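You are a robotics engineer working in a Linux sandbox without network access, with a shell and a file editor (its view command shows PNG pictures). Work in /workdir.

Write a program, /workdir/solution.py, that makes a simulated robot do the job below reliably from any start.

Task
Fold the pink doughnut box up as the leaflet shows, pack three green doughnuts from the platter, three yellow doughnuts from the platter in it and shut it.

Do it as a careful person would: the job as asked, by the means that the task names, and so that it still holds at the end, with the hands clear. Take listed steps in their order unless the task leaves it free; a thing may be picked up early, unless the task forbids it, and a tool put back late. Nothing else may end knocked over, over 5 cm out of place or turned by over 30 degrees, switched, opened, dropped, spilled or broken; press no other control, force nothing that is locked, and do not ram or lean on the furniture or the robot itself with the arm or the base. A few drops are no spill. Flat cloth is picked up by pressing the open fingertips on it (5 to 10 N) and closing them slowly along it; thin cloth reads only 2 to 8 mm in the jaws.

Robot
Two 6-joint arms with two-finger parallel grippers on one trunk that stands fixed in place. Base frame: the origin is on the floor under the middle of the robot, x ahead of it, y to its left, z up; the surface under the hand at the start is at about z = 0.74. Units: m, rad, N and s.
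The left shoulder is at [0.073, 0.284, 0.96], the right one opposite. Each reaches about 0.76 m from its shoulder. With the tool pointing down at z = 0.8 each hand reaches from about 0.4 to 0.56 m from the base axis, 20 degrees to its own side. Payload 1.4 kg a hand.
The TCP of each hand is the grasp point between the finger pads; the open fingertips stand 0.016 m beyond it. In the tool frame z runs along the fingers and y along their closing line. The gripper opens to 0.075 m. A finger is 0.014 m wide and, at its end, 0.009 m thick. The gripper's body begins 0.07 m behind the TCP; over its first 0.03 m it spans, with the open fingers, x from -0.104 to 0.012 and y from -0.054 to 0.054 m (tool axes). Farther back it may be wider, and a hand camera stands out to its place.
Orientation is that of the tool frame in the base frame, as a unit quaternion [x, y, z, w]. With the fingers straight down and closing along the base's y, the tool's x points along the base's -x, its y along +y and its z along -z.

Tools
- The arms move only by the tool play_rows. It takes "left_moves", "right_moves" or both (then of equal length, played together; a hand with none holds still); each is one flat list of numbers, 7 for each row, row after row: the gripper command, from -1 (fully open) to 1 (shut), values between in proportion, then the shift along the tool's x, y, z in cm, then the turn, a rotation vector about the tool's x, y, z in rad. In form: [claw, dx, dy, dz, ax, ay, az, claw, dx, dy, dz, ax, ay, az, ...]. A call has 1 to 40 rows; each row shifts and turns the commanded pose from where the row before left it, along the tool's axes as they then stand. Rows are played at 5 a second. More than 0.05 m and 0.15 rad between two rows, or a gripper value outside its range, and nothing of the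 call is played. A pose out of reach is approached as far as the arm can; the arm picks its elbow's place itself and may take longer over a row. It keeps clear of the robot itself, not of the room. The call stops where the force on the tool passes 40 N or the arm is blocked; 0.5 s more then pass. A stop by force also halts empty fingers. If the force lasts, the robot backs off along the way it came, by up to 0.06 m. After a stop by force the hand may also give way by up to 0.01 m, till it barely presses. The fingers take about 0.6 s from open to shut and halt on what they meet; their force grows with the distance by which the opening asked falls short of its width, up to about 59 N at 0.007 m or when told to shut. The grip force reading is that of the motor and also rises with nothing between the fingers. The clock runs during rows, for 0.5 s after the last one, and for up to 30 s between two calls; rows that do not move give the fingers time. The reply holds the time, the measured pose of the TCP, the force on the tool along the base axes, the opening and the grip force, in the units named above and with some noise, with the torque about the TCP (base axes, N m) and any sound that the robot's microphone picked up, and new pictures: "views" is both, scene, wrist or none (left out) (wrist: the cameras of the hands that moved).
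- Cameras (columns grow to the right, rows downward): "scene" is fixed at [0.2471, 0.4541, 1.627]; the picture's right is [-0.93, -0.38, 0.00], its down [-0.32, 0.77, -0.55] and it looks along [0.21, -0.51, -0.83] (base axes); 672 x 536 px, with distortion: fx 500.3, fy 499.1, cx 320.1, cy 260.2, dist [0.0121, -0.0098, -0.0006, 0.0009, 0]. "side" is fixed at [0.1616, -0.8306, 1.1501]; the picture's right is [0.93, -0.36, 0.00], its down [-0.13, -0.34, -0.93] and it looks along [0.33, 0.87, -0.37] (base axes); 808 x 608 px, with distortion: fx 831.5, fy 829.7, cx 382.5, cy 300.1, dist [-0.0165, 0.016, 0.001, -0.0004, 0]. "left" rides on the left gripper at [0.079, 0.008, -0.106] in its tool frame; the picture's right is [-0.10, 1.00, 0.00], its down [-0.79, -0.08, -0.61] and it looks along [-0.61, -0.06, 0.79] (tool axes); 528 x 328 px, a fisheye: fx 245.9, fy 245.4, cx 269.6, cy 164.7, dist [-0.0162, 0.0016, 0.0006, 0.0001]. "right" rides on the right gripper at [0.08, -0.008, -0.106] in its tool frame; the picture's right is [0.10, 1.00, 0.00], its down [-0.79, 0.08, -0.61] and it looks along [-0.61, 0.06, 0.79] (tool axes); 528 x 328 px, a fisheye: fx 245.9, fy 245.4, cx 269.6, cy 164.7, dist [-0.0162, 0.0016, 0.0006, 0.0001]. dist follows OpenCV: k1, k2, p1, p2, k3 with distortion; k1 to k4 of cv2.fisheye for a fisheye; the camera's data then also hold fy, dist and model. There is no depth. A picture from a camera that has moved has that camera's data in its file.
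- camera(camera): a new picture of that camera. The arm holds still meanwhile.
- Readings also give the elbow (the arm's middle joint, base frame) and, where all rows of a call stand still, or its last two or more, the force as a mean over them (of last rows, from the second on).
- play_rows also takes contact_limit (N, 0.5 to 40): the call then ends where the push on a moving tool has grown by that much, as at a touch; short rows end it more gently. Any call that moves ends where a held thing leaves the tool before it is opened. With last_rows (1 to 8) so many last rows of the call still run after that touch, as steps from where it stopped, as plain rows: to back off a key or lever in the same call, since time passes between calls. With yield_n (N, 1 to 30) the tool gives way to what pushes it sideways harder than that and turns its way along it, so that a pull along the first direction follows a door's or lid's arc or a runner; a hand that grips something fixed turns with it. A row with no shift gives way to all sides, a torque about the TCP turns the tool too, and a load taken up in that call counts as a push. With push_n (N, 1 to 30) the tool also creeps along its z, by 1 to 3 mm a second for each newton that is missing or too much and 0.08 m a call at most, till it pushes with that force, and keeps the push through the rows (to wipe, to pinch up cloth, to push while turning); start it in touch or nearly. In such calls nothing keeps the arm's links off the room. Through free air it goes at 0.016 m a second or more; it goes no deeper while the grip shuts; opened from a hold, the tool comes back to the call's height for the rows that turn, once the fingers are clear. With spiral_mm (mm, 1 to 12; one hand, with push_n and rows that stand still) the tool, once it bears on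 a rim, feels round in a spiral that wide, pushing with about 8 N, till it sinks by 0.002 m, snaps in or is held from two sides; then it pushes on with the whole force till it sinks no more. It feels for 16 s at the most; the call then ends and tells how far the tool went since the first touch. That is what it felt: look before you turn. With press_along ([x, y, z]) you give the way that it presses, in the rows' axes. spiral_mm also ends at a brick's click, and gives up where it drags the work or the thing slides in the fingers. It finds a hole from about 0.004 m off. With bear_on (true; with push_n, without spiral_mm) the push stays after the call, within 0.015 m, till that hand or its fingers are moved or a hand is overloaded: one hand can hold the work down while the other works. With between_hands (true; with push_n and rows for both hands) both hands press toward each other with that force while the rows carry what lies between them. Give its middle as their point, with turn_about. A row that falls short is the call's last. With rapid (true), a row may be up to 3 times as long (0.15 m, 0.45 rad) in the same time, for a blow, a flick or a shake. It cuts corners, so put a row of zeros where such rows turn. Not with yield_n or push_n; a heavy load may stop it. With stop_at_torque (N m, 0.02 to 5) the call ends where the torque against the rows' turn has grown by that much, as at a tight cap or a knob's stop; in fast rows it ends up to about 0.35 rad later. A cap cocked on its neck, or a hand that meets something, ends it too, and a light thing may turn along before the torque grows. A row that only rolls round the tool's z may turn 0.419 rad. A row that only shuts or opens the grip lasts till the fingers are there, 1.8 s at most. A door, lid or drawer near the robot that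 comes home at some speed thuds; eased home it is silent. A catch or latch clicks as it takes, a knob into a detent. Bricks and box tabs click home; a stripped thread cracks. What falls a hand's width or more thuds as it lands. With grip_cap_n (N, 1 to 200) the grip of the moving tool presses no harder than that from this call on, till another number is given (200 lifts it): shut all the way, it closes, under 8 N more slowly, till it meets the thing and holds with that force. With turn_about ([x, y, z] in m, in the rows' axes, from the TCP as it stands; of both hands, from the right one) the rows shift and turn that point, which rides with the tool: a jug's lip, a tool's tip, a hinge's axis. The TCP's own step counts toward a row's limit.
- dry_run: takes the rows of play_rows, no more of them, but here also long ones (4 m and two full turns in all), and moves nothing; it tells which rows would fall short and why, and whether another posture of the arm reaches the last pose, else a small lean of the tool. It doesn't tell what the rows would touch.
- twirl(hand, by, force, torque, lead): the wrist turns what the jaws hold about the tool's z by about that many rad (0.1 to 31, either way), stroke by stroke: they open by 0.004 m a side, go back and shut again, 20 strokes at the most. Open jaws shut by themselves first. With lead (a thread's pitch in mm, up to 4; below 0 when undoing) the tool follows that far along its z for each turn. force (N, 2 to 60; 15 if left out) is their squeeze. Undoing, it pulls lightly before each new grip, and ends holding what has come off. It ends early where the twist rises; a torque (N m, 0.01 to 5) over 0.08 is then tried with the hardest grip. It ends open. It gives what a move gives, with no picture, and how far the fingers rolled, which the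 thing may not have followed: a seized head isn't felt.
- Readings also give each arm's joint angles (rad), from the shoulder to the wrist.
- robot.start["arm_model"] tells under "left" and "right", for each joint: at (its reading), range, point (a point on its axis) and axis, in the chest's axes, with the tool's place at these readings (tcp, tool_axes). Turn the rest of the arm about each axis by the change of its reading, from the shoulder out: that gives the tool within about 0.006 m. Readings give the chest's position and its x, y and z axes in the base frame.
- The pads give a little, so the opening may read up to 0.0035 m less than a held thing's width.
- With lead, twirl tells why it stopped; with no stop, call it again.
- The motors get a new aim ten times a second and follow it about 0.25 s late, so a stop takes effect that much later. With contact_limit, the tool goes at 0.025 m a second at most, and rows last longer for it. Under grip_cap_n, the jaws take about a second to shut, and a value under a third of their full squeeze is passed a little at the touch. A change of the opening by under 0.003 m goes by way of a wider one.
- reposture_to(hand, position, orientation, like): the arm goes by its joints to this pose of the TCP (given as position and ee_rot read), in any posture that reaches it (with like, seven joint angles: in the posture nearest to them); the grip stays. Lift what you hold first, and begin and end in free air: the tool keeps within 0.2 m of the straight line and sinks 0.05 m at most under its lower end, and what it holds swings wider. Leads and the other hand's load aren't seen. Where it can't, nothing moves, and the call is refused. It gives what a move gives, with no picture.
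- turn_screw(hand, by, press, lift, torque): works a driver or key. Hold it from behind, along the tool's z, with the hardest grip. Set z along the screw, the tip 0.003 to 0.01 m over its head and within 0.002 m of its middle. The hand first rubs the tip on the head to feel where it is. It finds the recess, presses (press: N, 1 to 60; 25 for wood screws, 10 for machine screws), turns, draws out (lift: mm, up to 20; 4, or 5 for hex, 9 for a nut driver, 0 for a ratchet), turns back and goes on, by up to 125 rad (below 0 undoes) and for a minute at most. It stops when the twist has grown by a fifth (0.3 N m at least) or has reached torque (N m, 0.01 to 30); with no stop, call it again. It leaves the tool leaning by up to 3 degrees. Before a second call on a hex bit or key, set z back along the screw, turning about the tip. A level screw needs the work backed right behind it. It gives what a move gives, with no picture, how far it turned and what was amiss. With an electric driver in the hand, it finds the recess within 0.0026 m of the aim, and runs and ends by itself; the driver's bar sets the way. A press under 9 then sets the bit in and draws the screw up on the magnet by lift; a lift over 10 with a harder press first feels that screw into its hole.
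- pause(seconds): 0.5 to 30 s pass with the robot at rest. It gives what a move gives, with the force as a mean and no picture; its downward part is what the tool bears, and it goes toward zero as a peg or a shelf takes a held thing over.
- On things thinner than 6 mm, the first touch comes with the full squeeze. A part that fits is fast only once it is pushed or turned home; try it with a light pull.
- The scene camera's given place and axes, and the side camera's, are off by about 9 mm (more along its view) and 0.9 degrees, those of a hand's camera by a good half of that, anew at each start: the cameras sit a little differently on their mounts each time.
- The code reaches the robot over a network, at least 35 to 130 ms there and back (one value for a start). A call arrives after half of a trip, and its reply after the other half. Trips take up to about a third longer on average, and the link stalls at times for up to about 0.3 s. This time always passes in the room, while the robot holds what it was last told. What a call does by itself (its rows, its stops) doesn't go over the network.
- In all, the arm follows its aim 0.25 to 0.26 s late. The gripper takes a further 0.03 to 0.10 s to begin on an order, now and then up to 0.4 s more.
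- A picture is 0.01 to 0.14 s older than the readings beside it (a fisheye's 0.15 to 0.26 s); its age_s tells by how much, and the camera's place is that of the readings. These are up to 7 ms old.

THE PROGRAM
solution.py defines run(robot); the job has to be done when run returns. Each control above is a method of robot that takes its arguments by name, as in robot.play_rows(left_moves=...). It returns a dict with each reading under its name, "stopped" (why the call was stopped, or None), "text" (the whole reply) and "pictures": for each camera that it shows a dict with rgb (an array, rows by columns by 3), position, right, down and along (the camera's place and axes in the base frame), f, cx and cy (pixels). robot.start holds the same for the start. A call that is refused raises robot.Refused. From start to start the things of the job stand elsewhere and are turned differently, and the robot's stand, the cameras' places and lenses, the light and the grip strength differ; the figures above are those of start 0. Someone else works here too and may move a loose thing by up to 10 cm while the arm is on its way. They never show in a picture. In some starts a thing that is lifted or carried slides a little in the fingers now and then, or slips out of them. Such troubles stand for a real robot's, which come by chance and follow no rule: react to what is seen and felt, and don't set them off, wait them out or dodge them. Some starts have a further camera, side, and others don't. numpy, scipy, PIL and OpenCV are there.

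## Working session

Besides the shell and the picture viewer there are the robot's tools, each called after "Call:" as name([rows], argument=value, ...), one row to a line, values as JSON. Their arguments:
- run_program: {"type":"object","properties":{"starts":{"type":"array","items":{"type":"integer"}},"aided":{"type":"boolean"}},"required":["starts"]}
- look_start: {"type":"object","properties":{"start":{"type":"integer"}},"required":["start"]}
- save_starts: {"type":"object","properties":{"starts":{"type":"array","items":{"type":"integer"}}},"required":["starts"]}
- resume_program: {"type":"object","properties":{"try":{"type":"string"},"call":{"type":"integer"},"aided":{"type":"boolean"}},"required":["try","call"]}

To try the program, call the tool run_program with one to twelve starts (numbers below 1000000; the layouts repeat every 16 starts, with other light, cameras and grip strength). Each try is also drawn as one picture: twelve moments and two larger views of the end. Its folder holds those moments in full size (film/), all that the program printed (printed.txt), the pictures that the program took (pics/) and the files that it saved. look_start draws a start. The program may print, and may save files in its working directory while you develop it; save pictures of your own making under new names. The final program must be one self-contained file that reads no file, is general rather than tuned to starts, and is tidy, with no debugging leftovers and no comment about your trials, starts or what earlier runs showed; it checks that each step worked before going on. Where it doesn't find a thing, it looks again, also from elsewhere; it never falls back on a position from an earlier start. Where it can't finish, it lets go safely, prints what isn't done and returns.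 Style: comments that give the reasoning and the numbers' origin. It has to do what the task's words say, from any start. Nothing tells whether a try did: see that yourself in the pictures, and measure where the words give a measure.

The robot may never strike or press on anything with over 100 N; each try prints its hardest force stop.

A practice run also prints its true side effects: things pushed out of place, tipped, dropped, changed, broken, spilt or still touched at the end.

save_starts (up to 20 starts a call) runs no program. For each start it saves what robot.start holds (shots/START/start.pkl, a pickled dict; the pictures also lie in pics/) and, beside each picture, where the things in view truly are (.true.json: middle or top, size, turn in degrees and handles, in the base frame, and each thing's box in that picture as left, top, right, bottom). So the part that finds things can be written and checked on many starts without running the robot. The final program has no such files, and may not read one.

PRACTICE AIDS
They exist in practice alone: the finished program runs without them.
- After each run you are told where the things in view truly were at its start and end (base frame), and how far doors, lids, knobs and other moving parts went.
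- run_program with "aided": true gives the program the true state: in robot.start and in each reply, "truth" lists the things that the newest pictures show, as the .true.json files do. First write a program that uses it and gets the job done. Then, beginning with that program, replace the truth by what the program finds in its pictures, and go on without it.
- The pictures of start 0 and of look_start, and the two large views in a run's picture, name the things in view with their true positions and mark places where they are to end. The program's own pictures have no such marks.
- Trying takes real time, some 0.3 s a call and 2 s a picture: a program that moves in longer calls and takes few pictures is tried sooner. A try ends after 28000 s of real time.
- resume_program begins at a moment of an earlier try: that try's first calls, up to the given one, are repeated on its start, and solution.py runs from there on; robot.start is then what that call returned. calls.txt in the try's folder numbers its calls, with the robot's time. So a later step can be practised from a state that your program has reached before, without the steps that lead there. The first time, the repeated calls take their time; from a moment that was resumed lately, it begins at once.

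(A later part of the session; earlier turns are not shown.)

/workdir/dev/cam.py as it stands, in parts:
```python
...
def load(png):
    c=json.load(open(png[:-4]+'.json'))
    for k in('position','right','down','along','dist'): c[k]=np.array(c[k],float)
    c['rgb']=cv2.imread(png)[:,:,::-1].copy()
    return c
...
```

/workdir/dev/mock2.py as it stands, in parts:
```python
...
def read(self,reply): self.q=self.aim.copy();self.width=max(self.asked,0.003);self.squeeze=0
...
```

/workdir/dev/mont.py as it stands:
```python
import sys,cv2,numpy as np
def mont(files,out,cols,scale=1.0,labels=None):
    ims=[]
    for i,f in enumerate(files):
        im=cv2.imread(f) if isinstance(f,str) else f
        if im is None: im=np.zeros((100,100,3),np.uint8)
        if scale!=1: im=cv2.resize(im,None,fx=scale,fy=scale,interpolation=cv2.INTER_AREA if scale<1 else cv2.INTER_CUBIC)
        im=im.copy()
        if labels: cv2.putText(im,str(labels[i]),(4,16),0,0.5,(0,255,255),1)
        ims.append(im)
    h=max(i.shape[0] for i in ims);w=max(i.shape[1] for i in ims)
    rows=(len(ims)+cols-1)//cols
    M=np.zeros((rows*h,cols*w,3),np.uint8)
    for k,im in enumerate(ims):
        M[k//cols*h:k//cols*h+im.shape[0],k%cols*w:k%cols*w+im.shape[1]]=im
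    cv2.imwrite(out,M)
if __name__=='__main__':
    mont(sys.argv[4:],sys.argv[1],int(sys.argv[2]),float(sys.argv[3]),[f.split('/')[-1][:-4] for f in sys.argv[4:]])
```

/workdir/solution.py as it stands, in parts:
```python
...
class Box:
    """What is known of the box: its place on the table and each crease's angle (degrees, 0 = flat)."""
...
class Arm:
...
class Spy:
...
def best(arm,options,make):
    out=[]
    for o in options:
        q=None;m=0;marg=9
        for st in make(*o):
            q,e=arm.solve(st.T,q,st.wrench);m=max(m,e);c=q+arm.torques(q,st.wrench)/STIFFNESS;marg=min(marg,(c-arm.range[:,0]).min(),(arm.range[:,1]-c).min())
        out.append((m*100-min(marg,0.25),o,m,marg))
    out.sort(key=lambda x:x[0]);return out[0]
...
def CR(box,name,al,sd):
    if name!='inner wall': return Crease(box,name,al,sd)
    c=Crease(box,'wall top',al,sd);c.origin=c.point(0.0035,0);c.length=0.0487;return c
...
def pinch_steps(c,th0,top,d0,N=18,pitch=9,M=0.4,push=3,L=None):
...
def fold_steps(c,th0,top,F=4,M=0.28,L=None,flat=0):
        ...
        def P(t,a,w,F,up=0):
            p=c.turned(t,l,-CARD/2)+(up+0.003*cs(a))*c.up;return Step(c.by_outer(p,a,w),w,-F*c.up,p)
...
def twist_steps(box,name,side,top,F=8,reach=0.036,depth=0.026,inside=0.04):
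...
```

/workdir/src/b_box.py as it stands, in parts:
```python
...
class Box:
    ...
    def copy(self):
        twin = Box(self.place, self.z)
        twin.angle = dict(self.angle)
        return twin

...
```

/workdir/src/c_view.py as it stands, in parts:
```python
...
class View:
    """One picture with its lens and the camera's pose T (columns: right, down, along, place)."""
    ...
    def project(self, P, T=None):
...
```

```bash
cd /workdir; cat dev/dbg.py exp/common.py exp/e4.py exp/e5.py; cat dev/mock2.py dev/m.py dev/z.py build.sh
```

```text
import pickle,os,time
np.set_printoptions(precision=3,suppress=True,linewidth=170)
NAMES={'left side':'near side','right side':'far side','left front ear':'near front ear','right front ear':'far front ear','left back ear':'near back ear','right back ear':'far back ear','left lid wing':'near wing','right lid wing':'far wing'}
def ini(n): return ''.join(w[0] for w in n.split()) if n!='lid' else 'lid'
def truth(g,reply=None):
    out={}
    for t in (reply or g.reply).get('truth',[]):
        n=t['name'].replace('pink doughnut box ','');n=NAMES.get(n,n)
        if 'now' in t: out[n]=t['now']
        if n=='pink doughnut box': out['box']=(t['centre'],t['yaw'],t['tilt'])
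    return out
def mm(v): return str((np.array(v)*1e3).round().astype(int).tolist()).replace(' ','')
def log(g,tag,*arms):
    o=f'{g.robot.n} {tag}';B=inv(g.box.T)
    for a in arms:
        T=B@a.pose();D=B@a.pose(a.aim);tip=apply(T,(0,0,0.015))
        o+=f" {a.hand[0]}{mm(tip)} e{mm(tip-apply(D,(0,0,0.015)))} r{mm(np.degrees(rotvec(T[:3,:3]@D[:3,:3].T))/1e3)} F{mm(B[:3,:3]@a.force()/1e3)} R{np.linalg.norm(g.reply.get(a.hand+'_contact_force',0)):.0f} w{a.width*1e3:.1f} g{a.squeeze:.0f}"
    t=truth(g)
    if 'box' in t: o+=f" box{mm(apply(B,t['box'][0]))}y{t['box'][1]-np.degrees(g.box.place[2]):.0f}t{t['box'][2]}"
    o+=''.join(f' {ini(k)}={v:.0f}' for k,v in t.items() if k!='box' and abs(v)>1)
    print(o)
class Spy:
    def __init__(s,robot,n=0): s.r=robot;s.n=n;s.start=robot.start;s.Refused=robot.Refused;s.g=None
    def __getattr__(s,k):
        f=getattr(s.r,k)
        def call(**kw):
            r=f(**kw);s.n+=1
            for l in r['text'].split('\n'):
                if l and not l.startswith(('stops so','clock','left_','right_','chest','head','left joints allow','right joints allow','camera','picture')): print('  TXT',s.n,l[:170])
            return r
        return call
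def save(g,name=None):
    r=g.robot;g.robot=None;s=g.__dict__.pop('sightings',None);rep=g.reply;g.reply=None
    def plain(o): return {k:v for k,v in o.__dict__.items()}
    pickle.dump(dict(n=r.n,left=plain(g.left),right=plain(g.right),box=plain(g.box),park=(g.park[g.left],g.park[g.right]),rest={k:v for k,v in g.__dict__.items() if k not in('left','right','box','park','robot','reply') and isinstance(v,(int,float,str,np.ndarray,list,tuple,dict,type(None)))}),open(f'state{r.n}.pkl','wb'))
    g.robot=r;g.reply=rep
    if s is not None: g.sightings=s
    print('saved',r.n,name or '')
def restore(cls,robot,run,n):
    d=pickle.load(open(f'/workdir/runs/{run}/state{n}.pkl','rb'));g=cls.__new__(cls);g.__dict__.update(d['rest'])
    g.robot=Spy(robot,n);g.reply=robot.start
    for h in('left','right'):
        a=Arm.__new__(Arm);a.__dict__.update(d[h]);setattr(g,h,a)
        if robot.start.get(h+'_joint angles'): a.read(robot.start)
    g.box=Box.__new__(Box);g.box.__dict__.update(d['box']);g.park={g.left:d['park'][0],g.right:d['park'][1]}
    return g
def start_no(): return int(os.getcwd().split('start')[-1])
def look(g,arm,free={},quiet=False):
    v=g.view(arm);t=truth(g);b0=g.box.copy()
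    for n in b0.angle:
        if n in t: b0.angle[n]=t[n]
    b,sh,d=track([v],b0,free,(20,12,7,4,3))
    if sh<0.55 or not quiet: print('  look',f'{sh:.2f}',mm(apply(inv(g.box.T),b.T[:3,3])[:2]),f'{np.degrees(b.place[2]-g.box.place[2]):.0f}',' '.join(f'{ini(n)}={b.angle[n]:.0f}+-{d[n]:.0f}({t.get(n)})' for n in free))
    if sh>0.45: g.box=b
    if 'box' in t:
        tp=np.r_[t['box'][0][:2],np.radians(t['box'][1])]
        if not hasattr(g,'bias'): g.bias=g.box.place-tp
        if np.linalg.norm((g.box.place-tp-g.bias)[:2])>0.008 or abs((g.box.place-tp-g.bias)[2])>0.04: print('  OFF TRUTH',mm(g.box.place-tp-g.bias));g.box.place=tp+g.bias
    for n in b0.angle:
        if n in t: g.box.angle[n]=t[n]
def best(arm,options,make):
    out=[]
    for o in options:
        q=None;m=0;marg=9
        for st in make(*o):
            q,e=arm.solve(st.T,q,st.wrench);m=max(m,e);c=q+arm.torques(q,st.wrench)/STIFFNESS;marg=min(marg,(c-arm.range[:,0]).min(),(arm.range[:,1]-c).min())
        out.append((m*100-min(marg,0.25),o,m,marg))
    out.sort(key=lambda x:x[0]);return out[0]
def goto(g,arm,T,width=None,top=0.11,**k):
    if width is not None: arm.asked=width
    A=arm.pose(arm.aim);top=g.box.z+top;qs=[]
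    far=np.linalg.norm(A[:2,3]-T[:2,3])>0.03 or np.linalg.norm(rotvec(A[:3,:3].T@T[:3,:3]))>0.5
    if far and A[2,3]<top-0.01: B=A.copy();B[2,3]=top;qs.append(arm.solve(B,arm.aim)[0])
    q=arm.solve(T)[0]
    if far and T[2,3]<top-0.01: B=T.copy();B[2,3]=top;qs.append(arm.solve(B,q)[0])
    return g.swing(arm,*qs,q,**k)
def note(arm): return f' [w{arm.width*1e3:.0f} g{arm.squeeze:.0f} F{arm.force()[2]:.0f}]'
def tip(arm): return apply(arm.pose(),(0,0,0.015))
def sn(a): return np.sin(np.radians(a))
def cs(a): return np.cos(np.radians(a))
def slide(g,arm,xy,F=6):
    def mk(yaw):
        R=hand_down(np.degrees(g.box.place[2])+yaw);p=apply(g.box.T,(0,0,CARD));d=np.r_[np.array(xy)-g.box.place[:2],0];pull=unit(d)*0.35*(F+0.6)
        return [Step(placed(p+0.07*UP,R),0.06),Step(placed(p+0.008*UP,R)),Step(placed(p,R),None,-F*UP,p),Step(placed(p,R),None,pull-F*UP,p),Step(placed(p+d,R),None,pull-F*UP,p+d),Step(placed(p+d,R),None,-F*UP,p+d),Step(placed(p+d+0.004*UP,R)),Step(placed(p+d+0.07*UP,R))]
    S=mk(*best(arm,[(0,),(90,),(-90,)],mk)[1])
    goto(g,arm,S[0].T,0.06,rest=0);g.move(arm,S[1:],pace=0.012,rest=2,picture=True);g.box.place[:2]=xy;look(g,arm)
def CR(box,name,al,sd):
    if name!='inner wall': return Crease(box,name,al,sd)
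    c=Crease(box,'wall top',al,sd);c.origin=c.point(0.0035,0);c.length=0.0487;return c
def ang(g,name): return g.box.angle[name]+(g.box.angle['wall top'] if name=='inner wall' else 0)
def pinch_steps(c,th0,top,d0,N=18,pitch=9,M=0.4,push=3,L=None):
    L=L or c.length;hc=L*sn(th0);Lc=L*cs(th0);a0=-2.5
    def S(d,a,w,F,ask,at,push=0,z=0):
        p=c.point(-d,CARD/2+z+max(0,0.007*sn(a)));T=c.by_inner(p,a,w)
        T=turn_about(p,T[:3,1],np.radians(pitch))@T;T[2,3]+=0.007*abs(sn(pitch))
        return Step(T,ask,-F*c.up-push*c.out,p+at*c.out)
    w0=min(OPEN,d0+Lc+0.008);w=d0+Lc-0.002
    pre=[S(d0,a0,w0,0,w0,0,z=0.06),S(d0,a0,w0,0,w0,0,z=0.008),S(d0,a0,w0,3,w0,w0/2),S(d0,a0,w0,8,w0,w0/2)]
    grab=[S(d0,a0,w0,F,w0,w0/2) for F in((N+8)/2,N-2,N)]+[S(w-Lc,a0,w,N,0,0.4*w)]
    roll=[]
    for t in np.arange(th0+4,top+1,4):
        w-=0.0005;ez=L*sn(t)-CARD;D=np.hypot(w,hc);d=np.sqrt(D*D-ez*ez)-L*cs(t);a=np.degrees(np.arcsin(ez/D)-np.arctan2(hc,w))
        F=N*np.interp(t,(24,44),(1,0.85))
        roll.append(S(d,a,w,F,0,-0.004-min(1,(t-th0)/15)*M/F*np.interp(t,(24,44),(1,0.6)),push*cs(a)**4*np.interp(t,(24,44),(1,0))))
    wo=min(OPEN,w+0.02)
    off=[S(d,a,wo,4,wo,0),S(d,a*0.7,wo,0,wo,0,z=0.02),S(d+0.02,0,wo,0,wo,0,z=0.07)]
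    return pre,grab,roll,off
def pinch(g,arm,name,top=44,along=0,peek=False,th0=None,**k):
    th0=max(0,ang(g,name)) if th0 is None else th0;d0=min(0.021,0.069-(k.get('L') or CR(g.box,name,0,1).length)*cs(th0))
    sc,o,m,marg=best(arm,[(along,sd) for sd in(1,-1)],lambda al,sd:(lambda P:[P[0][-1],P[2][-1]])(pinch_steps(CR(g.box,name,al,sd),th0,top,d0,**k)))
    if m>0.01: print('pinch',ini(name),'out of reach',m);return
    goto(g,arm,pinch_steps(CR(g.box,name,*o),th0,top,d0,**k)[0][0].T,OPEN,rest=2,picture=True);look(g,arm,quiet=True)
    c=CR(g.box,name,*o);pre,grab,roll,off=pinch_steps(c,th0,top,d0,**k)
    ok=g.move(arm,pre[:2],rest=0) and g.move(arm,pre[2:],pace=0.005,rest=0)
    e=tip(arm)-apply(pre[-1].T,(0,0,0.015));c.origin+=e-(e@c.out)*c.out
    pre,grab,roll,off=pinch_steps(c,th0,top,d0-e@c.out,**k);s=f'pinch {ini(name)} {o[1]} m{marg:.1f} e{e@c.out*1e3:.0f}'
    ok=ok and g.move(arm,grab,rest=2,grip_cap_n=11);s+=note(arm)
    ok=ok and g.move(arm,roll[:1],rest=0) and g.move(arm,roll[1:],rest=8,grip_cap_n=18,picture=peek);s+=note(arm)
    if peek: log(g,'top',arm)
    g.move(arm,off,rest=2,picture=True,grip_cap_n=200);look(g,arm,{name:10},quiet=True);print(s,'' if ok else 'STOP','=>',ang(g,name))
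def wof(th,a,so): return (CARD+so*cs(th-a))/sn(th-a)
def thof(w,a,so): return a+np.degrees(np.arctan2(so,w)+np.arcsin(min(1,CARD/np.hypot(w,so))))
def kept(top): return 0.68*(top-14.5)
def fold_steps(c,th0,top,F=4,M=0.28,L=None,flat=0):
    L=L or c.length;a=-3 if th0<30 else 0
    so=min(0.024,L*sn(th0)-(0 if th0<22 else 0.004))
    def S(th,a,w,F,ask,up=0,out=0,M=M):
        return Step(c.by_outer(c.turned(th,L,-CARD/2)+up*c.up+out*c.out,a,w,so),ask,-F*c.up,c.point(-M/max(F,1),0))
    w=min(0.062,wof(th0,a,so));wo=min(OPEN,w+0.016)
    pre=[S(th0,a,wo,0,wo,0.06,0.008),S(th0,a,wo,0,wo,0.004,0.008),S(th0,a,wo,F if th0<22 else 0,wo,0,0.008,M=0)]
    go=[]
    for x in np.linspace(w,CARD,max(1,int((w-CARD)/0.0033))+1):
        th=thof(x,a,so);go.append(S(th,a,x,F,max(0,x-min(0.007,0.55/np.hypot(x,so)/8400))))
    go[-1].width=0
    go+=[S(t,t-90,CARD,F,0) for t in np.linspace(90,top,2+int((top-90)/6))[1:]]
    if flat:
        l=L-so+0.002
        def P(t,a,w,F,up=0):
            p=c.turned(t,l,-CARD/2)+(up+0.003*cs(a))*c.up;return Step(c.by_outer(p,a,w),w,-F*c.up,p)
        go+=[P(top+(165-top)*f,(top-90)*(1-f),0.012+0.03*f,7+5*f) for f in np.linspace(0.12,1,8)]+[P(t,0,0.042,14) for t in np.linspace(165,flat,3)[1:]]
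        off=[P(t,0,0.042,F) for t,F in((flat,7),(165,2),(150,0),(130,0),(110,0))]+[P(100,0,0.042,0,0.07)]
        return pre,go,off
    t1=kept(top)
    off=[S(t,t-90,CARD,F/2,0,M=0.1) for t in np.linspace(top,max(t1,85),2+int((top-85)/7))[1:]]
    off+=[S(t1,0,0.03,0,0.03,0.002,0.013),S(t1,0,0.03,0,0.03,0.07,0.013)]
    return pre,go,off
def fold(g,arm,name,top,along=0,hold=3,peek=False,th0=None,**k):
    th0=ang(g,name) if th0 is None else th0
    sc,o,m,marg=best(arm,[(along,sd) for sd in(1,-1)],lambda al,sd:(lambda P:[P[0][-1],P[1][-3],P[1][-1]])(fold_steps(CR(g.box,name,al,sd),th0,top,**k)))
    if m>0.02: print('fold',ini(name),'out of reach',m);return
    pre,go,off=fold_steps(CR(g.box,name,*o),th0,top,**k)
    goto(g,arm,pre[0].T,pre[0].width,rest=1)
    ok=g.move(arm,pre[1:],pace=0.012,rest=0) and g.move(arm,go,rest=hold*5,picture=peek);s=f'fold {ini(name)} {o[1]} m{marg:.1f} {th0:.0f}>{top}'+note(arm)
    if peek: log(g,'top',arm)
    g.move(arm,off,rest=2,picture=True);g.box.angle[name]=kept(top);look(g,arm,{name:10});print(s,'' if ok else 'STOP','=>',ang(g,name))
def twist_steps(box,name,side,top,F=8,reach=0.036,depth=0.026,inside=0.04):
    p=PANELS[name];th0=box.angle[name];b=box.copy();sx=np.sign(p.hinge[0]);sy=p.out[1]
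    def S(th,s,ask,F=0,up=0):
        b.angle[name]=th;b.angle[p.parent]=s;fr=b.frames()[name]
        at=apply(fr,(sx*(0.155-depth+up),sy*(0.079+reach),CARD/2));z=-sx*fr[:3,0];y=side*fr[:3,2]
        return Step(placed(at,np.array([np.cross(y,z),y,z]).T),ask,-F*UP,apply(b.T,(sx*0.103,sy*(0.079-inside),0)))
    s0=box.angle[p.parent];s1=min(85,max(s0,80))
    pre=[S(th0,s0,0.035,up=depth+0.035),S(th0,s0,0.035)]
    go=[S(th0,s0,0),S(th0,s0,0),S(th0,s0,0),S(th0,s1,0,F/2),S(th0,s1,0,F)]+[S(t,s1,0,F) for t in np.linspace(th0,top,20)[1:]]
    t1=kept(top);off=[S(t,s1,0,F) for t in np.linspace(top,t1,8)[1:]]+[S(t1,s0,0),S(t1,s0,0.025),S(t1,s0,0.025,up=depth+0.04)]
    return pre,go,off
def twist(g,arm,name,top=138,hold=3,peek=False,**k):
    sc,o,m,marg=best(arm,[(1,),(-1,)],lambda sd:(lambda P:[P[0][-1],P[1][12],P[1][-1]])(twist_steps(g.box,name,sd,top,**k)))
    if m>0.02: print('twist',ini(name),'out of reach',m);return
    pre,go,off=twist_steps(g.box,name,*o,top,**k);goto(g,arm,pre[0].T,pre[0].width,rest=2,picture=True);look(g,arm,quiet=True)
    pre,go,off=twist_steps(g.box,name,*o,top,**k);ok=g.move(arm,pre,pace=0.012,rest=1)
    if peek: ok=ok and g.move(arm,go[:11],picture=True);log(g,'third',arm);go=go[11:]
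    ok=ok and g.move(arm,go,rest=hold*5,picture=peek);s=f'twist {ini(name)} {o[0]} m{marg:.1f} >{top}'+note(arm)
    if peek: log(g,'top',arm)
    g.move(arm,off,rest=2,picture=True);g.box.angle[name]=kept(top);look(g,arm,{name:10});print(s,'' if ok else 'STOP','=>',g.box.angle[name])
def crease(g,arm,name,top,**k):
    for i in range(3):
        pinch(g,arm,name)
        if g.box.angle[name]>11: break
    else: return
    fold(g,arm,name,top,**k)

def lever_steps(c,th0,top,N=14,L=0.054,amax=48):
    P=lambda t:np.array([L*cs(t)-0.002*sn(t),L*sn(t)+0.002*cs(t)])
    d=min(0.03,0.068-P(th0)[0]);so=P(th0)[1]
    def S(a,w,F,ask,at=0,z=0,dd=0):
        p=c.point(-d-dd,CARD/2+z+max(0,0.007*sn(a)));return Step(c.by_inner(p,a,w),ask,-F*c.up,p+at*c.out)
    pre=[S(0,OPEN,0,OPEN,z=0.09),S(0,OPEN,0,OPEN,z=0.006),S(0,OPEN,6,OPEN),S(0,OPEN,N,OPEN)];go=[]
    for t in np.arange(th0,top+1,5):
        x,z=P(t);x+=d;a=min(amax,np.degrees(np.arctan2(z,x)-np.arcsin(so/np.hypot(x,z))));w=x*cs(a)+z*sn(a);F=N*np.interp(a,(25,50),(1,0.8))
        go.append(S(a,w,F,0,d-0.004-max(d,min(1,(t-th0)/30)*0.25/F)))
    off=[S(a,OPEN,4,OPEN),S(a*0.6,OPEN,0,OPEN,z=0.003),S(10,OPEN,0,OPEN,z=0.012,dd=0.012),S(5,OPEN,0,OPEN,z=0.10,dd=0.012)]
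    return pre,go,off
def lever(g,arm,name,top,along=0,peek=False,cap=10,**k):
    th0=g.box.angle[name]
    sc,o,m,marg=best(arm,[(along*sd,sd) for sd in(1,-1)],lambda al,sd:(lambda P:[P[0][-1],P[1][-1]])(lever_steps(CR(g.box,name,al,sd),th0,top,**k)))
    pre,go,off=lever_steps(CR(g.box,name,*o),th0,top,**k);goto(g,arm,pre[0].T,OPEN,rest=1)
    ok=g.move(arm,pre[1:],pace=0.012,rest=0,picture=peek);log(g,'down',arm)
    if peek: ok=ok and g.move(arm,go[:7],grip_cap_n=cap,picture=True);log(g,'half',arm);go=go[7:]
    ok=ok and g.move(arm,go,rest=15,grip_cap_n=cap,picture=peek);log(g,'top',arm)
    g.move(arm,off,rest=2,picture=True,grip_cap_n=200);look(g,arm,{name:10});log(g,f'lever m{marg:.1f} {ok}',arm)
def tuck_steps(box,al,sd,s=0.033,N=6):
    b=box.copy();c=Crease(box,'front wall',al,sd);f0=box.angle['front wall'];T0=box.angle['wall top']+box.angle['inner wall'];w0=box.angle['wall top']
    def S(f,D,F,a=-8,up=0,ask=None):
        T=D-f;b.angle.update({'front wall':f,'wall top':np.interp(T,(T0,180),(w0,90))});b.angle['inner wall']=T-b.angle['wall top'];fr=b.frames()
        p=apply(fr['inner wall'],(-al,-0.138-s,0))+up*UP;y=sd*c.hand(a)[:,1]
        w=max(((apply(fr[n],(-al,yy,0))-p)@y) for n,yy in(('front wall',-0.131),('inner wall',-0.138),('front wall',-0.105)))
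        # the tip's flat end rests on a rising panel with its outer edge
        if D<180: p=p+0.006*c.out;w-=0.006
        w=w+0.002 if ask is None else ask
        return Step(c.by_inner(p,a,max(w,0.009)),w,-F*UP,p)
    D0=f0+T0
    pre=[S(f0,D0,0,up=0.04,ask=0.058),S(f0,D0,0,up=0.004,ask=0.058)]
    go=[S(np.interp(D,(D0,180,215),(f0,max(f0,75),90)),D,N*np.interp(D,(D0,170),(0.3,1))) for D in np.linspace(D0,215,9)]
    go+=[S(90,D,N*np.interp(D,(215,260),(1,0.6)),a=np.interp(D,(215,260),(-8,0))) for D in(225,235,245,255)]+[S(90,270,3,a=0,ask=0)]
    last=None
    for st in go:
        if last is not None and abs(st.width-last)<0.0032: st.width=last
        last=st.width
    return pre,go,[S(90,270,0,a=0,ask=0.03),S(90,270,0,a=0,ask=0.03,up=0.08)]
def tuck(g,arm,**k):
    sc,o,m,marg=best(arm,[(0,sd) for sd in(1,-1)],lambda al,sd:tuck_steps(g.box,al,sd,**k)[1][::4])
    pre,go,off=tuck_steps(g.box,*o,**k);goto(g,arm,pre[0].T,pre[0].width,top=0.13,rest=1);g.move(arm,pre[1:],rest=0)
    for i in range(0,len(go),3): g.move(arm,go[i:i+3],pace=0.008,rest=1,picture=True);log(g,'tuck',arm)
    g.move(arm,off,rest=2,picture=True);look(g,arm);log(g,'end',arm)
def run(robot):
    g=Rig(Spy(robot));g.robot.g=g;g.calibrate();L=g.left;save(g)
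    slide(g,L,(0.415,0.225))
    crease(g,L,'near side',135,peek=True)
    crease(g,L,'far side',135,peek=True)
    save(g)
    k=[dict(F=8,inside=0.04),dict(F=5,inside=0.06)][start_no()//16%2]
    for n in('near front ear','far front ear','far back ear','near back ear'): twist(g,L,n,peek=True,**k)
    save(g)
def run(robot):
    g=restore(Rig,robot,'041_start30',69);L=g.left
    goto(g,L,placed(apply(g.box.T,(-0.08,-0.06,0.13)),hand_down(0)),OPEN,rest=2,picture=True);look(g,L);log(g,'begin',L)
    if g.box.angle['near side']<60 or g.box.angle['near front ear']<50: return
    for i in range(2):
        pinch(g,L,'inner wall',top=56,peek=True,M=0.3)
        if ang(g,'inner wall')>10: break
    fold(g,L,'inner wall',140,peek=True,flat=178,M=0.2);log(g,'folded',L);save(g)
    pinch(g,L,'front wall',top=48,peek=True,L=0.055,th0=2);log(g,'pinched',L);save(g)
    if g.box.angle['front wall']<10: return
    lever(g,L,'front wall',100,peek=True);save(g)
    tuck(g,L);save(g)
"""offline run against a stand-in robot: catches python errors and prints plans"""
import sys,os,runpy,pickle,numpy as np
S=(os.system('python3 /workdir/dev/m.py'),runpy.run_path('/tmp/sol.py'))[1];G=S['run'].__globals__
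st=pickle.load(open(f'/workdir/shots/{sys.argv[1]}/start.pkl','rb'))
class Mock:
    class Refused(Exception): pass
    def __init__(s): s.start={k:v for k,v in st.items() if 'joint' not in k};s.r=dict(st,text='')
    def play_rows(s,**k):
        for h in('left','right'):
            for r in np.reshape(k.get(h+'_moves',[]),(-1,7)):
                if np.linalg.norm(r[1:4])>5 or np.linalg.norm(r[4:])>0.15 or abs(r[0])>1: print('MOCK bad row',r)
        return dict(s.r)
    def camera(s,**k): return dict(st,text='')
def read(self,reply): self.q=self.aim.copy();self.width=max(self.asked,0.003);self.squeeze=0
G['Arm'].read=read
def look(g,arm,free={},tag='',**k):
    for n in free:
        if g.box.angle[n]<5: g.box.angle[n]=18
        elif n=='front wall': g.box.angle[n]=55
G['look']=look;G['log']=lambda *a:None
os.makedirs('/tmp/mock_start0',exist_ok=True);os.chdir('/tmp/mock_start0')
S['run'](Mock())
import re
s=open('/workdir/solution.py').read()
s=s.replace("g=Rig(Spy(robot));g.robot.g=g;g.calibrate();L=g.left;save(g)","g=restore(Rig,robot,'040_start14',14);L=g.left")
open('/tmp/sol.py','w').write(s)
import sys,glob,cv2,numpy as np
from mont import mont
# z.py run cam cols scale [x0 y0 x1 y1] [first:last:step]
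run,cam,cols,sc=sys.argv[1],sys.argv[2],int(sys.argv[3]),float(sys.argv[4])
a=sys.argv[5:];sl=slice(None)
if a and ':' in a[-1]: sl=slice(*[int(x) if x else None for x in a.pop().split(':')])
fs=[f for f in sorted(glob.glob(f'/workdir/runs/{run}/pics/*_{cam}.png')) if '/000_' not in f][sl]
ims=[cv2.imread(f) for f in fs]
if a: x0,y0,x1,y1=map(int,a);ims=[i[y0:y1,x0:x1] for i in ims]
mont(ims,'/workdir/view/a.png',cols,sc,[f.split('/')[-1][:3] for f in fs])
#!/bin/bash
# build.sh exp.py -> solution.py with debug helpers ; build.sh -> final
cd /workdir
if [ -n "$1" ]; then cat src/[a-y]_*.py dev/dbg.py exp/common.py $1 > solution.py; else cat src/[a-z]_*.py > solution.py; fi
python3 -m py_compile solution.py
```

```bash
cd /workdir; ls view runs/041_start30 runs/041_start30/pics | head -120; cat runs/041_start30/printed.txt | tail -40; cat shots/0/pics/000_scene.true.json | python3 -c "
import json,sys
d=json.load(sys.stdin)
for t in d if isinstance(d,list) else d.get('things',d): print(t)
" | cut -c1-330
```

```text
runs/041_start30:
calls.txt
film
film.png
pics
printed.txt
solution.py
state14.pkl
state45.pkl
state69.pkl

runs/041_start30/pics:
000_left.json
000_left.png
000_right.json
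000_right.png
000_scene.json
000_scene.png
000_side.json
000_side.png
002_left.json
002_left.png
003_left.json
003_left.png
005_left.json
005_left.png
006_left.json
006_left.png
008_left.json
008_left.png
009_left.json
009_left.png
011_left.json
011_left.png
014_right.json
014_right.png
016_right.json
016_right.png
017_right.json
017_right.png
019_right.json
019_right.png
023_left.json
023_left.png
025_left.json
025_left.png
033_left.json
033_left.png
034_left.json
034_left.png
042_left.json
042_left.png
046_left.json
046_left.png
048_left.json
048_left.png
049_left.json
049_left.png
057_left.json
057_left.png
061_left.json
061_left.png
063_left.json
063_left.png
064_left.json
064_left.png
067_left.json
067_left.png
070_left.json
070_left.png
071_left.json
071_left.png
072_left.json
072_left.png
075_left.json
075_left.png
078_left.json
078_left.png
079_left.json
079_left.png
080_left.json
080_left.png
083_left.json
083_left.png
086_left.json
086_left.png
087_left.json
087_left.png
088_left.json
088_left.png
091_left.json
091_left.png
094_left.json
094_left.png
095_left.json
095_left.png

view:
a.png
b.png
c.png
saved 14 
  look 1.00 [18,1] -1 
pinch ns 1 m0.5 e8 [w59 g13 F21] [w0 g25 F8]  => 0.1
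pinch ns 1 m0.5 e6 [w61 g7 F20] [w7 g0 F7]  => 14.0
33 top l[-88,-2,28] e[-1,-1,4] r[0,1,0] F[2,0,5] R6 w1.7 g51 box[-10,7,1]y1t0 ns=133
  look 0.80 [-5,-2] -0 ns=76+-1(74.8)
fold ns 1 m0.1 14>135 [w2 g51 F5]  => 74.8
pinch fs -1 m0.4 e-3 [w72 g9 F18] [w32 g0 F6]  => 17.9
44 top l[85,1,25] e[0,1,0] r[0,-1,1] F[3,0,1] R5 w1.8 g51 box[-4,9,1]y1t0 fs=136 ffe=-2 fbe=-2 ns=74
  look 0.96 [1,0] 0 fs=77+-1(76.2)
fold fs -1 m0.4 18>135 [w2 g51 F1]  => 76.2
saved 45 
48 third l[-91,-105,23] e[-3,0,-3] r[0,1,0] F[0,2,6] R5 w1.9 g50 box[-9,6,2]y1t0 nfe=43 ns=80 ffe=-1 fs=76
50 top l[-91,-53,23] e[-2,0,-2] r[0,0,0] F[0,0,1] R2 w1.9 g52 box[-12,8,1]y3t0 nfe=136 ns=80 fs=76
  look 0.43 [10,0] 2 nfe=78+-10(77.5)
  OFF TRUTH [9,1,-34]
twist nfe 1 m0.7 >138 [w2 g52 F1]  => 77.5
54 third l[87,-106,27] e[-1,0,2] r[0,1,0] F[0,2,6] R6 w2.1 g51 box[-7,8,1]y-0t0 ffe=42 fs=80 nfe=77 fbe=-1
56 top l[80,-52,29] e[-9,1,3] r[1,2,2] F[-1,1,6] R5 w2.0 g51 box[-3,24,2]y-7t0 ffe=126 fs=79 fbe=-1 nfe=77
  look 0.86 [0,18] -7 ffe=79+-2(71.9)
twist ffe 1 m0.0 >138 [w2 g51 F6]  => 71.9
60 third l[87,105,25] e[-1,-1,-1] r[0,1,0] F[0,-2,5] R9 w1.9 g51 box[-9,5,2]y1t0 fbe=43 fs=80 ffe=72
62 top l[81,46,28] e[-8,-6,3] r[-3,1,-1] F[-1,-2,6] R5 w1.9 g51 box[16,-35,2]y20t0 fbe=116 fs=78 ffe=72
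  look 0.17 [10,-30] 6 fbe=57+-3(65.0)
  OFF TRUTH [-14,45,-275]
twist fbe -1 m0.0 >138 [w2 g51 F6]  => 65.0
  OFF TRUTH [9,6,30]
66 third l[-92,106,23] e[-4,1,-3] r[0,1,0] F[0,-2,5] R5 w1.9 g51 box[-7,10,1]y0t0 nbe=43 ns=81 fbe=65 nfe=77
68 top l[-91,52,23] e[-2,-1,-2] r[0,0,0] F[0,-1,1] R3 w1.9 g52 box[-5,5,1]y1t0 nbe=138 ns=81 nfe=77 fbe=65
  look 0.90 [-4,-3] -0 nbe=79+-10(78.7)
twist nbe -1 m0.3 >138 [w2 g52 F1]  => 78.7
saved 69 
{'name': 'pink doughnut box', 'centre': [0.498, 0.026, 0.741], 'size': [0.218, 0.163, 0.003], 'yaw': -1.0, 'tilt': 0, 'foot_top_z': [0.74, 0.743], 'box': [228, 248, 360, 349]}
{'name': 'green doughnut', 'centre': [0.426, -0.252, 0.755], 'size': [0.056, 0.056, 0.023], 'yaw': 73.0, 'tilt': 0, 'foot_top_z': [0.744, 0.767], 'box': [360, 191, 384, 214]}
{'name': 'pink doughnut box inside', 'top': [0.498, 0.027, 0.743], 'size': [0.191, 0.126], 'yaw': -1.0}
{'name': 'green doughnut', 'centre': [0.478, -0.349, 0.755], 'size': [0.056, 0.056, 0.023], 'yaw': -74.0, 'tilt': 0, 'foot_top_z': [0.744, 0.767], 'box': [353, 156, 376, 177]}
{'name': 'green doughnut', 'centre': [0.576, -0.296, 0.755], 'size': [0.056, 0.056, 0.023], 'yaw': -3.0, 'tilt': 0, 'foot_top_z': [0.744, 0.767], 'box': [307, 161, 329, 182]}
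{'name': 'yellow doughnut', 'centre': [0.553, -0.371, 0.755], 'size': [0.056, 0.056, 0.023], 'yaw': 68.0, 'tilt': 0, 'foot_top_z': [0.744, 0.767], 'box': [327, 142, 350, 163]}
{'name': 'yellow doughnut', 'centre': [0.501, -0.274, 0.755], 'size': [0.056, 0.056, 0.023], 'yaw': -145.0, 'tilt': 0, 'foot_top_z': [0.744, 0.767], 'box': [333, 176, 356, 197]}
{'name': 'yellow doughnut', 'centre': [0.404, -0.326, 0.755], 'size': [0.056, 0.056, 0.023], 'yaw': 144.0, 'tilt': 0, 'foot_top_z': [0.744, 0.767], 'box': [380, 171, 400, 192]}
{'name': 'pink doughnut box left front ear', 'centre': [0.363, -0.08, 0.741], 'handles': [[0.373, -0.103, 0.741]], 'moves': 'turns', 'axis': [-1.0, 0.01, 0.0], 'pivot': [0.363, -0.051, 0.741], 'now': -0.0, 'shut_open': [90.0, 0.0], 'box': [361, 260, 387, 289]}
{'name': 'pink doughnut box left side', 'centre': [0.364, 0.027, 0.741], 'moves': 'turns', 'axis': [0.01, 1.0, 0.0], 'pivot': [0.389, 0.027, 0.741], 'now': 0.0, 'shut_open': [90.0, 0.0], 'box': [330, 282, 381, 358]}
{'name': 'pink doughnut box left back ear', 'centre': [0.365, 0.133, 0.741], 'handles': [[0.376, 0.154, 0.741]], 'moves': 'turns', 'axis': [1.0, -0.01, 0.0], 'pivot': [0.364, 0.105, 0.741], 'now': 0.0, 'shut_open': [90.0, 0.0], 'box': [321, 348, 354, 381]}
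{'name': 'pink doughnut box front wall', 'centre': [0.497, -0.081, 0.741], 'moves': 'turns', 'axis': [-1.0, 0.01, 0.0], 'pivot': [0.497, -0.056, 0.741], 'now': -0.0, 'shut_open': [90.0, 0.0], 'box': [264, 231, 368, 280]}
{'name': 'pink doughnut box wall top', 'centre': [0.496, -0.108, 0.741], 'moves': 'turns', 'axis': [-1.0, 0.01, 0.0], 'pivot': [0.496, -0.105, 0.741], 'now': -0.0, 'shut_open': [90.0, 0.0], 'box': [275, 229, 366, 261]}
{'name': 'pink doughnut box inner wall', 'centre': [0.496, -0.136, 0.741], 'handles': [[0.496, -0.152, 0.741]], 'moves': 'turns', 'axis': [-1.0, 0.01, 0.0], 'pivot': [0.496, -0.112, 0.741], 'now': -0.0, 'shut_open': [90.0, 0.0], 'box': [276, 214, 373, 259]}
{'name': 'platter', 'centre': [0.49, -0.311, 0.746], 'size': [0.17, 0.25, 0.012], 'yaw': -107.0, 'tilt': 0, 'foot_top_z': [0.74, 0.752], 'box': [294, 137, 408, 225]}
{'name': 'pink doughnut box back wall', 'centre': [0.499, 0.132, 0.741], 'moves': 'turns', 'axis': [1.0, -0.01, 0.0], 'pivot': [0.499, 0.107, 0.741], 'now': -0.0, 'shut_open': [90.0, 0.0], 'box': [216, 311, 329, 373]}
```

View /workdir/start0/pics/000_side.png

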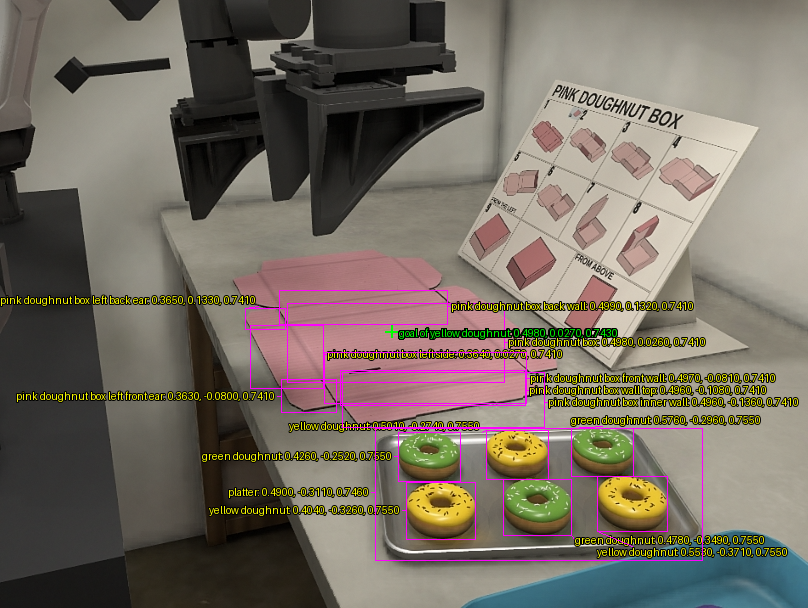

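```bash
cd /workdir; cat > dev/ortho.py <<'E'
import sys,pickle,runpy,numpy as np,cv2
sys.path.insert(0,'/workdir/dev')
from mont import mont
exec(open('/workdir/src/a_geom.py').read()+open('/workdir/src/b_box.py').read()+open('/workdir/src/c_view.py').read())
ims=[]
for s in range(16):
    st=pickle.load(open(f'/workdir/shots/{s}/start.pkl','rb'));v=View(st['pictures']['scene'])
    xs,ys=np.arange(0.85,0.1,-0.004),np.arange(0.85,-0.55,-0.004)
    G=np.stack([*np.meshgrid(xs,ys,indexing='ij'),np.full((len(xs),len(ys)),0.74)],-1);uv=v.project(G).astype(np.float32)
    im=cv2.remap(v.rgb[...,::-1].copy(),uv[...,0],uv[...,1],cv2.INTER_LINEAR)
    for x in(0.2,0.4,0.6):
        for y in np.arange(-0.4,0.81,0.2): cv2.drawMarker(im,(int((0.85-y)/0.004),int((0.85-x)/0.004)),(255,0,0) if abs(y)>0.01 else (0,0,255),cv2.MARKER_CROSS,5)
    ims.append(im)
mont(ims,'/workdir/view/a.png',4,1.0,[str(i) for i in range(16)])
E
python3 dev/ortho.py
```

```text
(no output)
```

View /workdir/view/a.png

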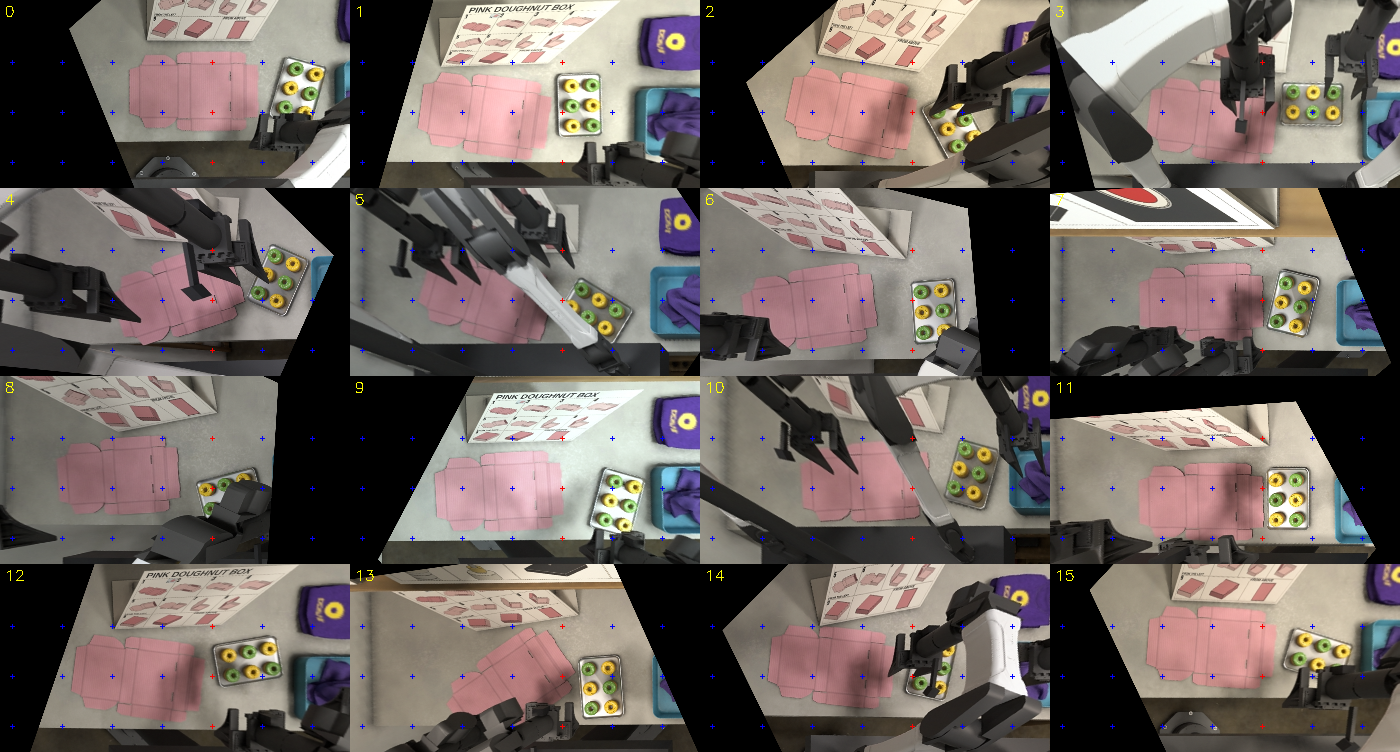

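```bash
cd /workdir; ./build.sh exp/e5.py; cat > dev/feas.py <<'E'
import pickle,runpy,numpy as np
S=runpy.run_path('/workdir/solution.py');globals().update(S)
st=pickle.load(open('/workdir/shots/14/start.pkl','rb'));L=Arm('left',st)
print(L.range.round(2).tolist())
def mk(name,kind,b):
    b=b.copy()
    if kind=='pinch': return [(0,1),(0,-1)],lambda al,sd:(lambda P:[P[0][-1],P[2][-1]])(pinch_steps(CR(b,name,al,sd),0,44,0.02))
    if kind=='fold': return [(0,1),(0,-1)],lambda al,sd:(lambda P:[P[0][-1],P[1][-3],P[1][-1]])(fold_steps(CR(b,name,al,sd),16,150 if 'side' not in name else 135))
    b.angle['far side']=b.angle['near side']=76
    return [(1,),(-1,)],lambda sd:(lambda P:[P[0][-1],P[1][8],P[1][12],P[1][18],P[1][-1]])(twist_steps(b,name,sd,138))
for y in(0.16,0.23,0.30):
  print('y',y)
  for name,kind in[('far side','pinch'),('far side','fold'),('far front ear','t'),('far back ear','t'),('far wing','pinch'),('far wing','fold'),('near side','pinch'),('near side','fold'),('near front ear','t'),('near back ear','t'),('near wing','pinch'),('near wing','fold'),('lid flap','pinch'),('lid flap','fold'),('inner wall','pinch'),('inner wall','fold')]:
    o=''
    for x in(0.34,0.37,0.40,0.43,0.47,0.5):
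        r=best(L,*mk(name,kind,Box((x,y,0))));o+=f' {r[3]:5.2f}' if r[2]<0.001 else f' X{r[2]*1e3:3.0f} '
    print(f'{name:15s}{kind:6s}',o)
E
python3 dev/feas.py
```

```text
[[-2.58, 3.02], [-1.54, 2.06], [0.03, 3.05], [-1.54, 1.54], [0.03, 3.11], [-2.06, 2.06]]
y 0.16
far side       pinch    0.32  0.46  0.27  0.35 X 81  X 91 
far side       fold     0.60  0.53  0.36  0.28 X134  X134 
far front ear  t        0.05  0.02 X 16  X 36  X 59  X 82 
far back ear   t        0.40  0.28  0.10 X 12  X 38  X 60 
far wing       pinch    0.47  0.61  0.47  0.47 X 81  X 84 
far wing       fold     0.21  0.30  0.40  0.37 X189  X188 
near side      pinch    0.66  0.61  0.54  0.45  0.31  0.27
near side      fold     0.27  0.17  0.04 X  8  X 26  X 41 
near front ear t        0.53  0.60  0.66  0.71  0.77  0.80
near back ear  t        0.06  0.16  0.28  0.39  0.56  0.55
near wing      pinch    0.48  0.30  0.42  0.43  0.43  0.30
near wing      fold    X  2  X 18  X 33  X 48  X 68  X 83 
lid flap       pinch    0.80  0.72  0.62  0.51  0.29 X 15 
lid flap       fold     0.54  0.54  0.54  0.54  0.54  0.42
inner wall     pinch    0.56  0.46  0.30 X 36  X 31  X 51 
inner wall     fold     0.59  0.58  0.53  0.39 X 53  X 47 
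y 0.23
far side       pinch    0.49  0.59  0.46  0.45 X 87  X 91 
far side       fold     0.43  0.43  0.49  0.38 X147  X142 
far front ear  t        0.19  0.20 X  3  X 20  X 49  X 65 
far back ear   t        0.42  0.30  0.14 X 10  X 38  X 57 
far wing       pinch    0.30  0.31  0.30  0.33 X  5  X 85 
far wing       fold     0.49  0.54  0.26  0.28 X170  X173 
near side      pinch    0.43  0.27  0.39  0.45  0.40  0.30
near side      fold     0.30  0.25  0.15 X  4  X 24  X 38 
near front ear t        0.40  0.51  0.62  0.74  0.92  0.98
near back ear  t        0.17  0.26  0.36  0.47  0.62  0.74
near wing      pinch    0.69  0.62  0.54  0.45  0.31  0.24
near wing      fold    X 17  X 21  X 36  X 51  X 70  X 85 
lid flap       pinch    0.70  0.61  0.50  0.36 X 21  X 28 
lid flap       fold     0.54  0.54  0.54  0.54  0.41 X  5 
inner wall     pinch    0.71  0.62  0.52  0.38 X 22  X 27 
inner wall     fold     0.54  0.54  0.54  0.54  0.42 X 33 
y 0.3
far side       pinch    0.66  0.65  0.56  0.40 X 94  X 94 
far side       fold     0.33  0.45  0.54  0.37 X155  X147 
far front ear  t        0.33  0.28  0.10 X 12  X 38  X 57 
far back ear   t        0.33  0.28  0.10 X 12  X 38  X 57 
far wing       pinch    0.39  0.16  0.18  0.19 X 78  X 90 
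far wing       fold     0.52  0.37  0.12  0.09 X153  X163 
near side      pinch    0.24  0.35  0.46  0.57  0.45  0.35
near side      fold     0.16  0.25  0.15 X  5  X 25  X 39 
near front ear t        0.32  0.44  0.53  0.62  0.76  0.88
near back ear  t        0.32  0.44  0.53  0.62  0.76  0.88
near wing      pinch    0.58  0.51  0.42  0.31 X  2   0.05
near wing      fold    X 30  X 41  X 42  X 56  X 75  X 89 
lid flap       pinch    0.55  0.44  0.27 X 32  X 33  X 54 
lid flap       fold     0.60  0.59  0.51  0.37 X 55  X 53 
inner wall     pinch    0.80  0.72  0.63  0.52  0.31 X 13 
inner wall     fold     0.55  0.55  0.55  0.55  0.54  0.43
```

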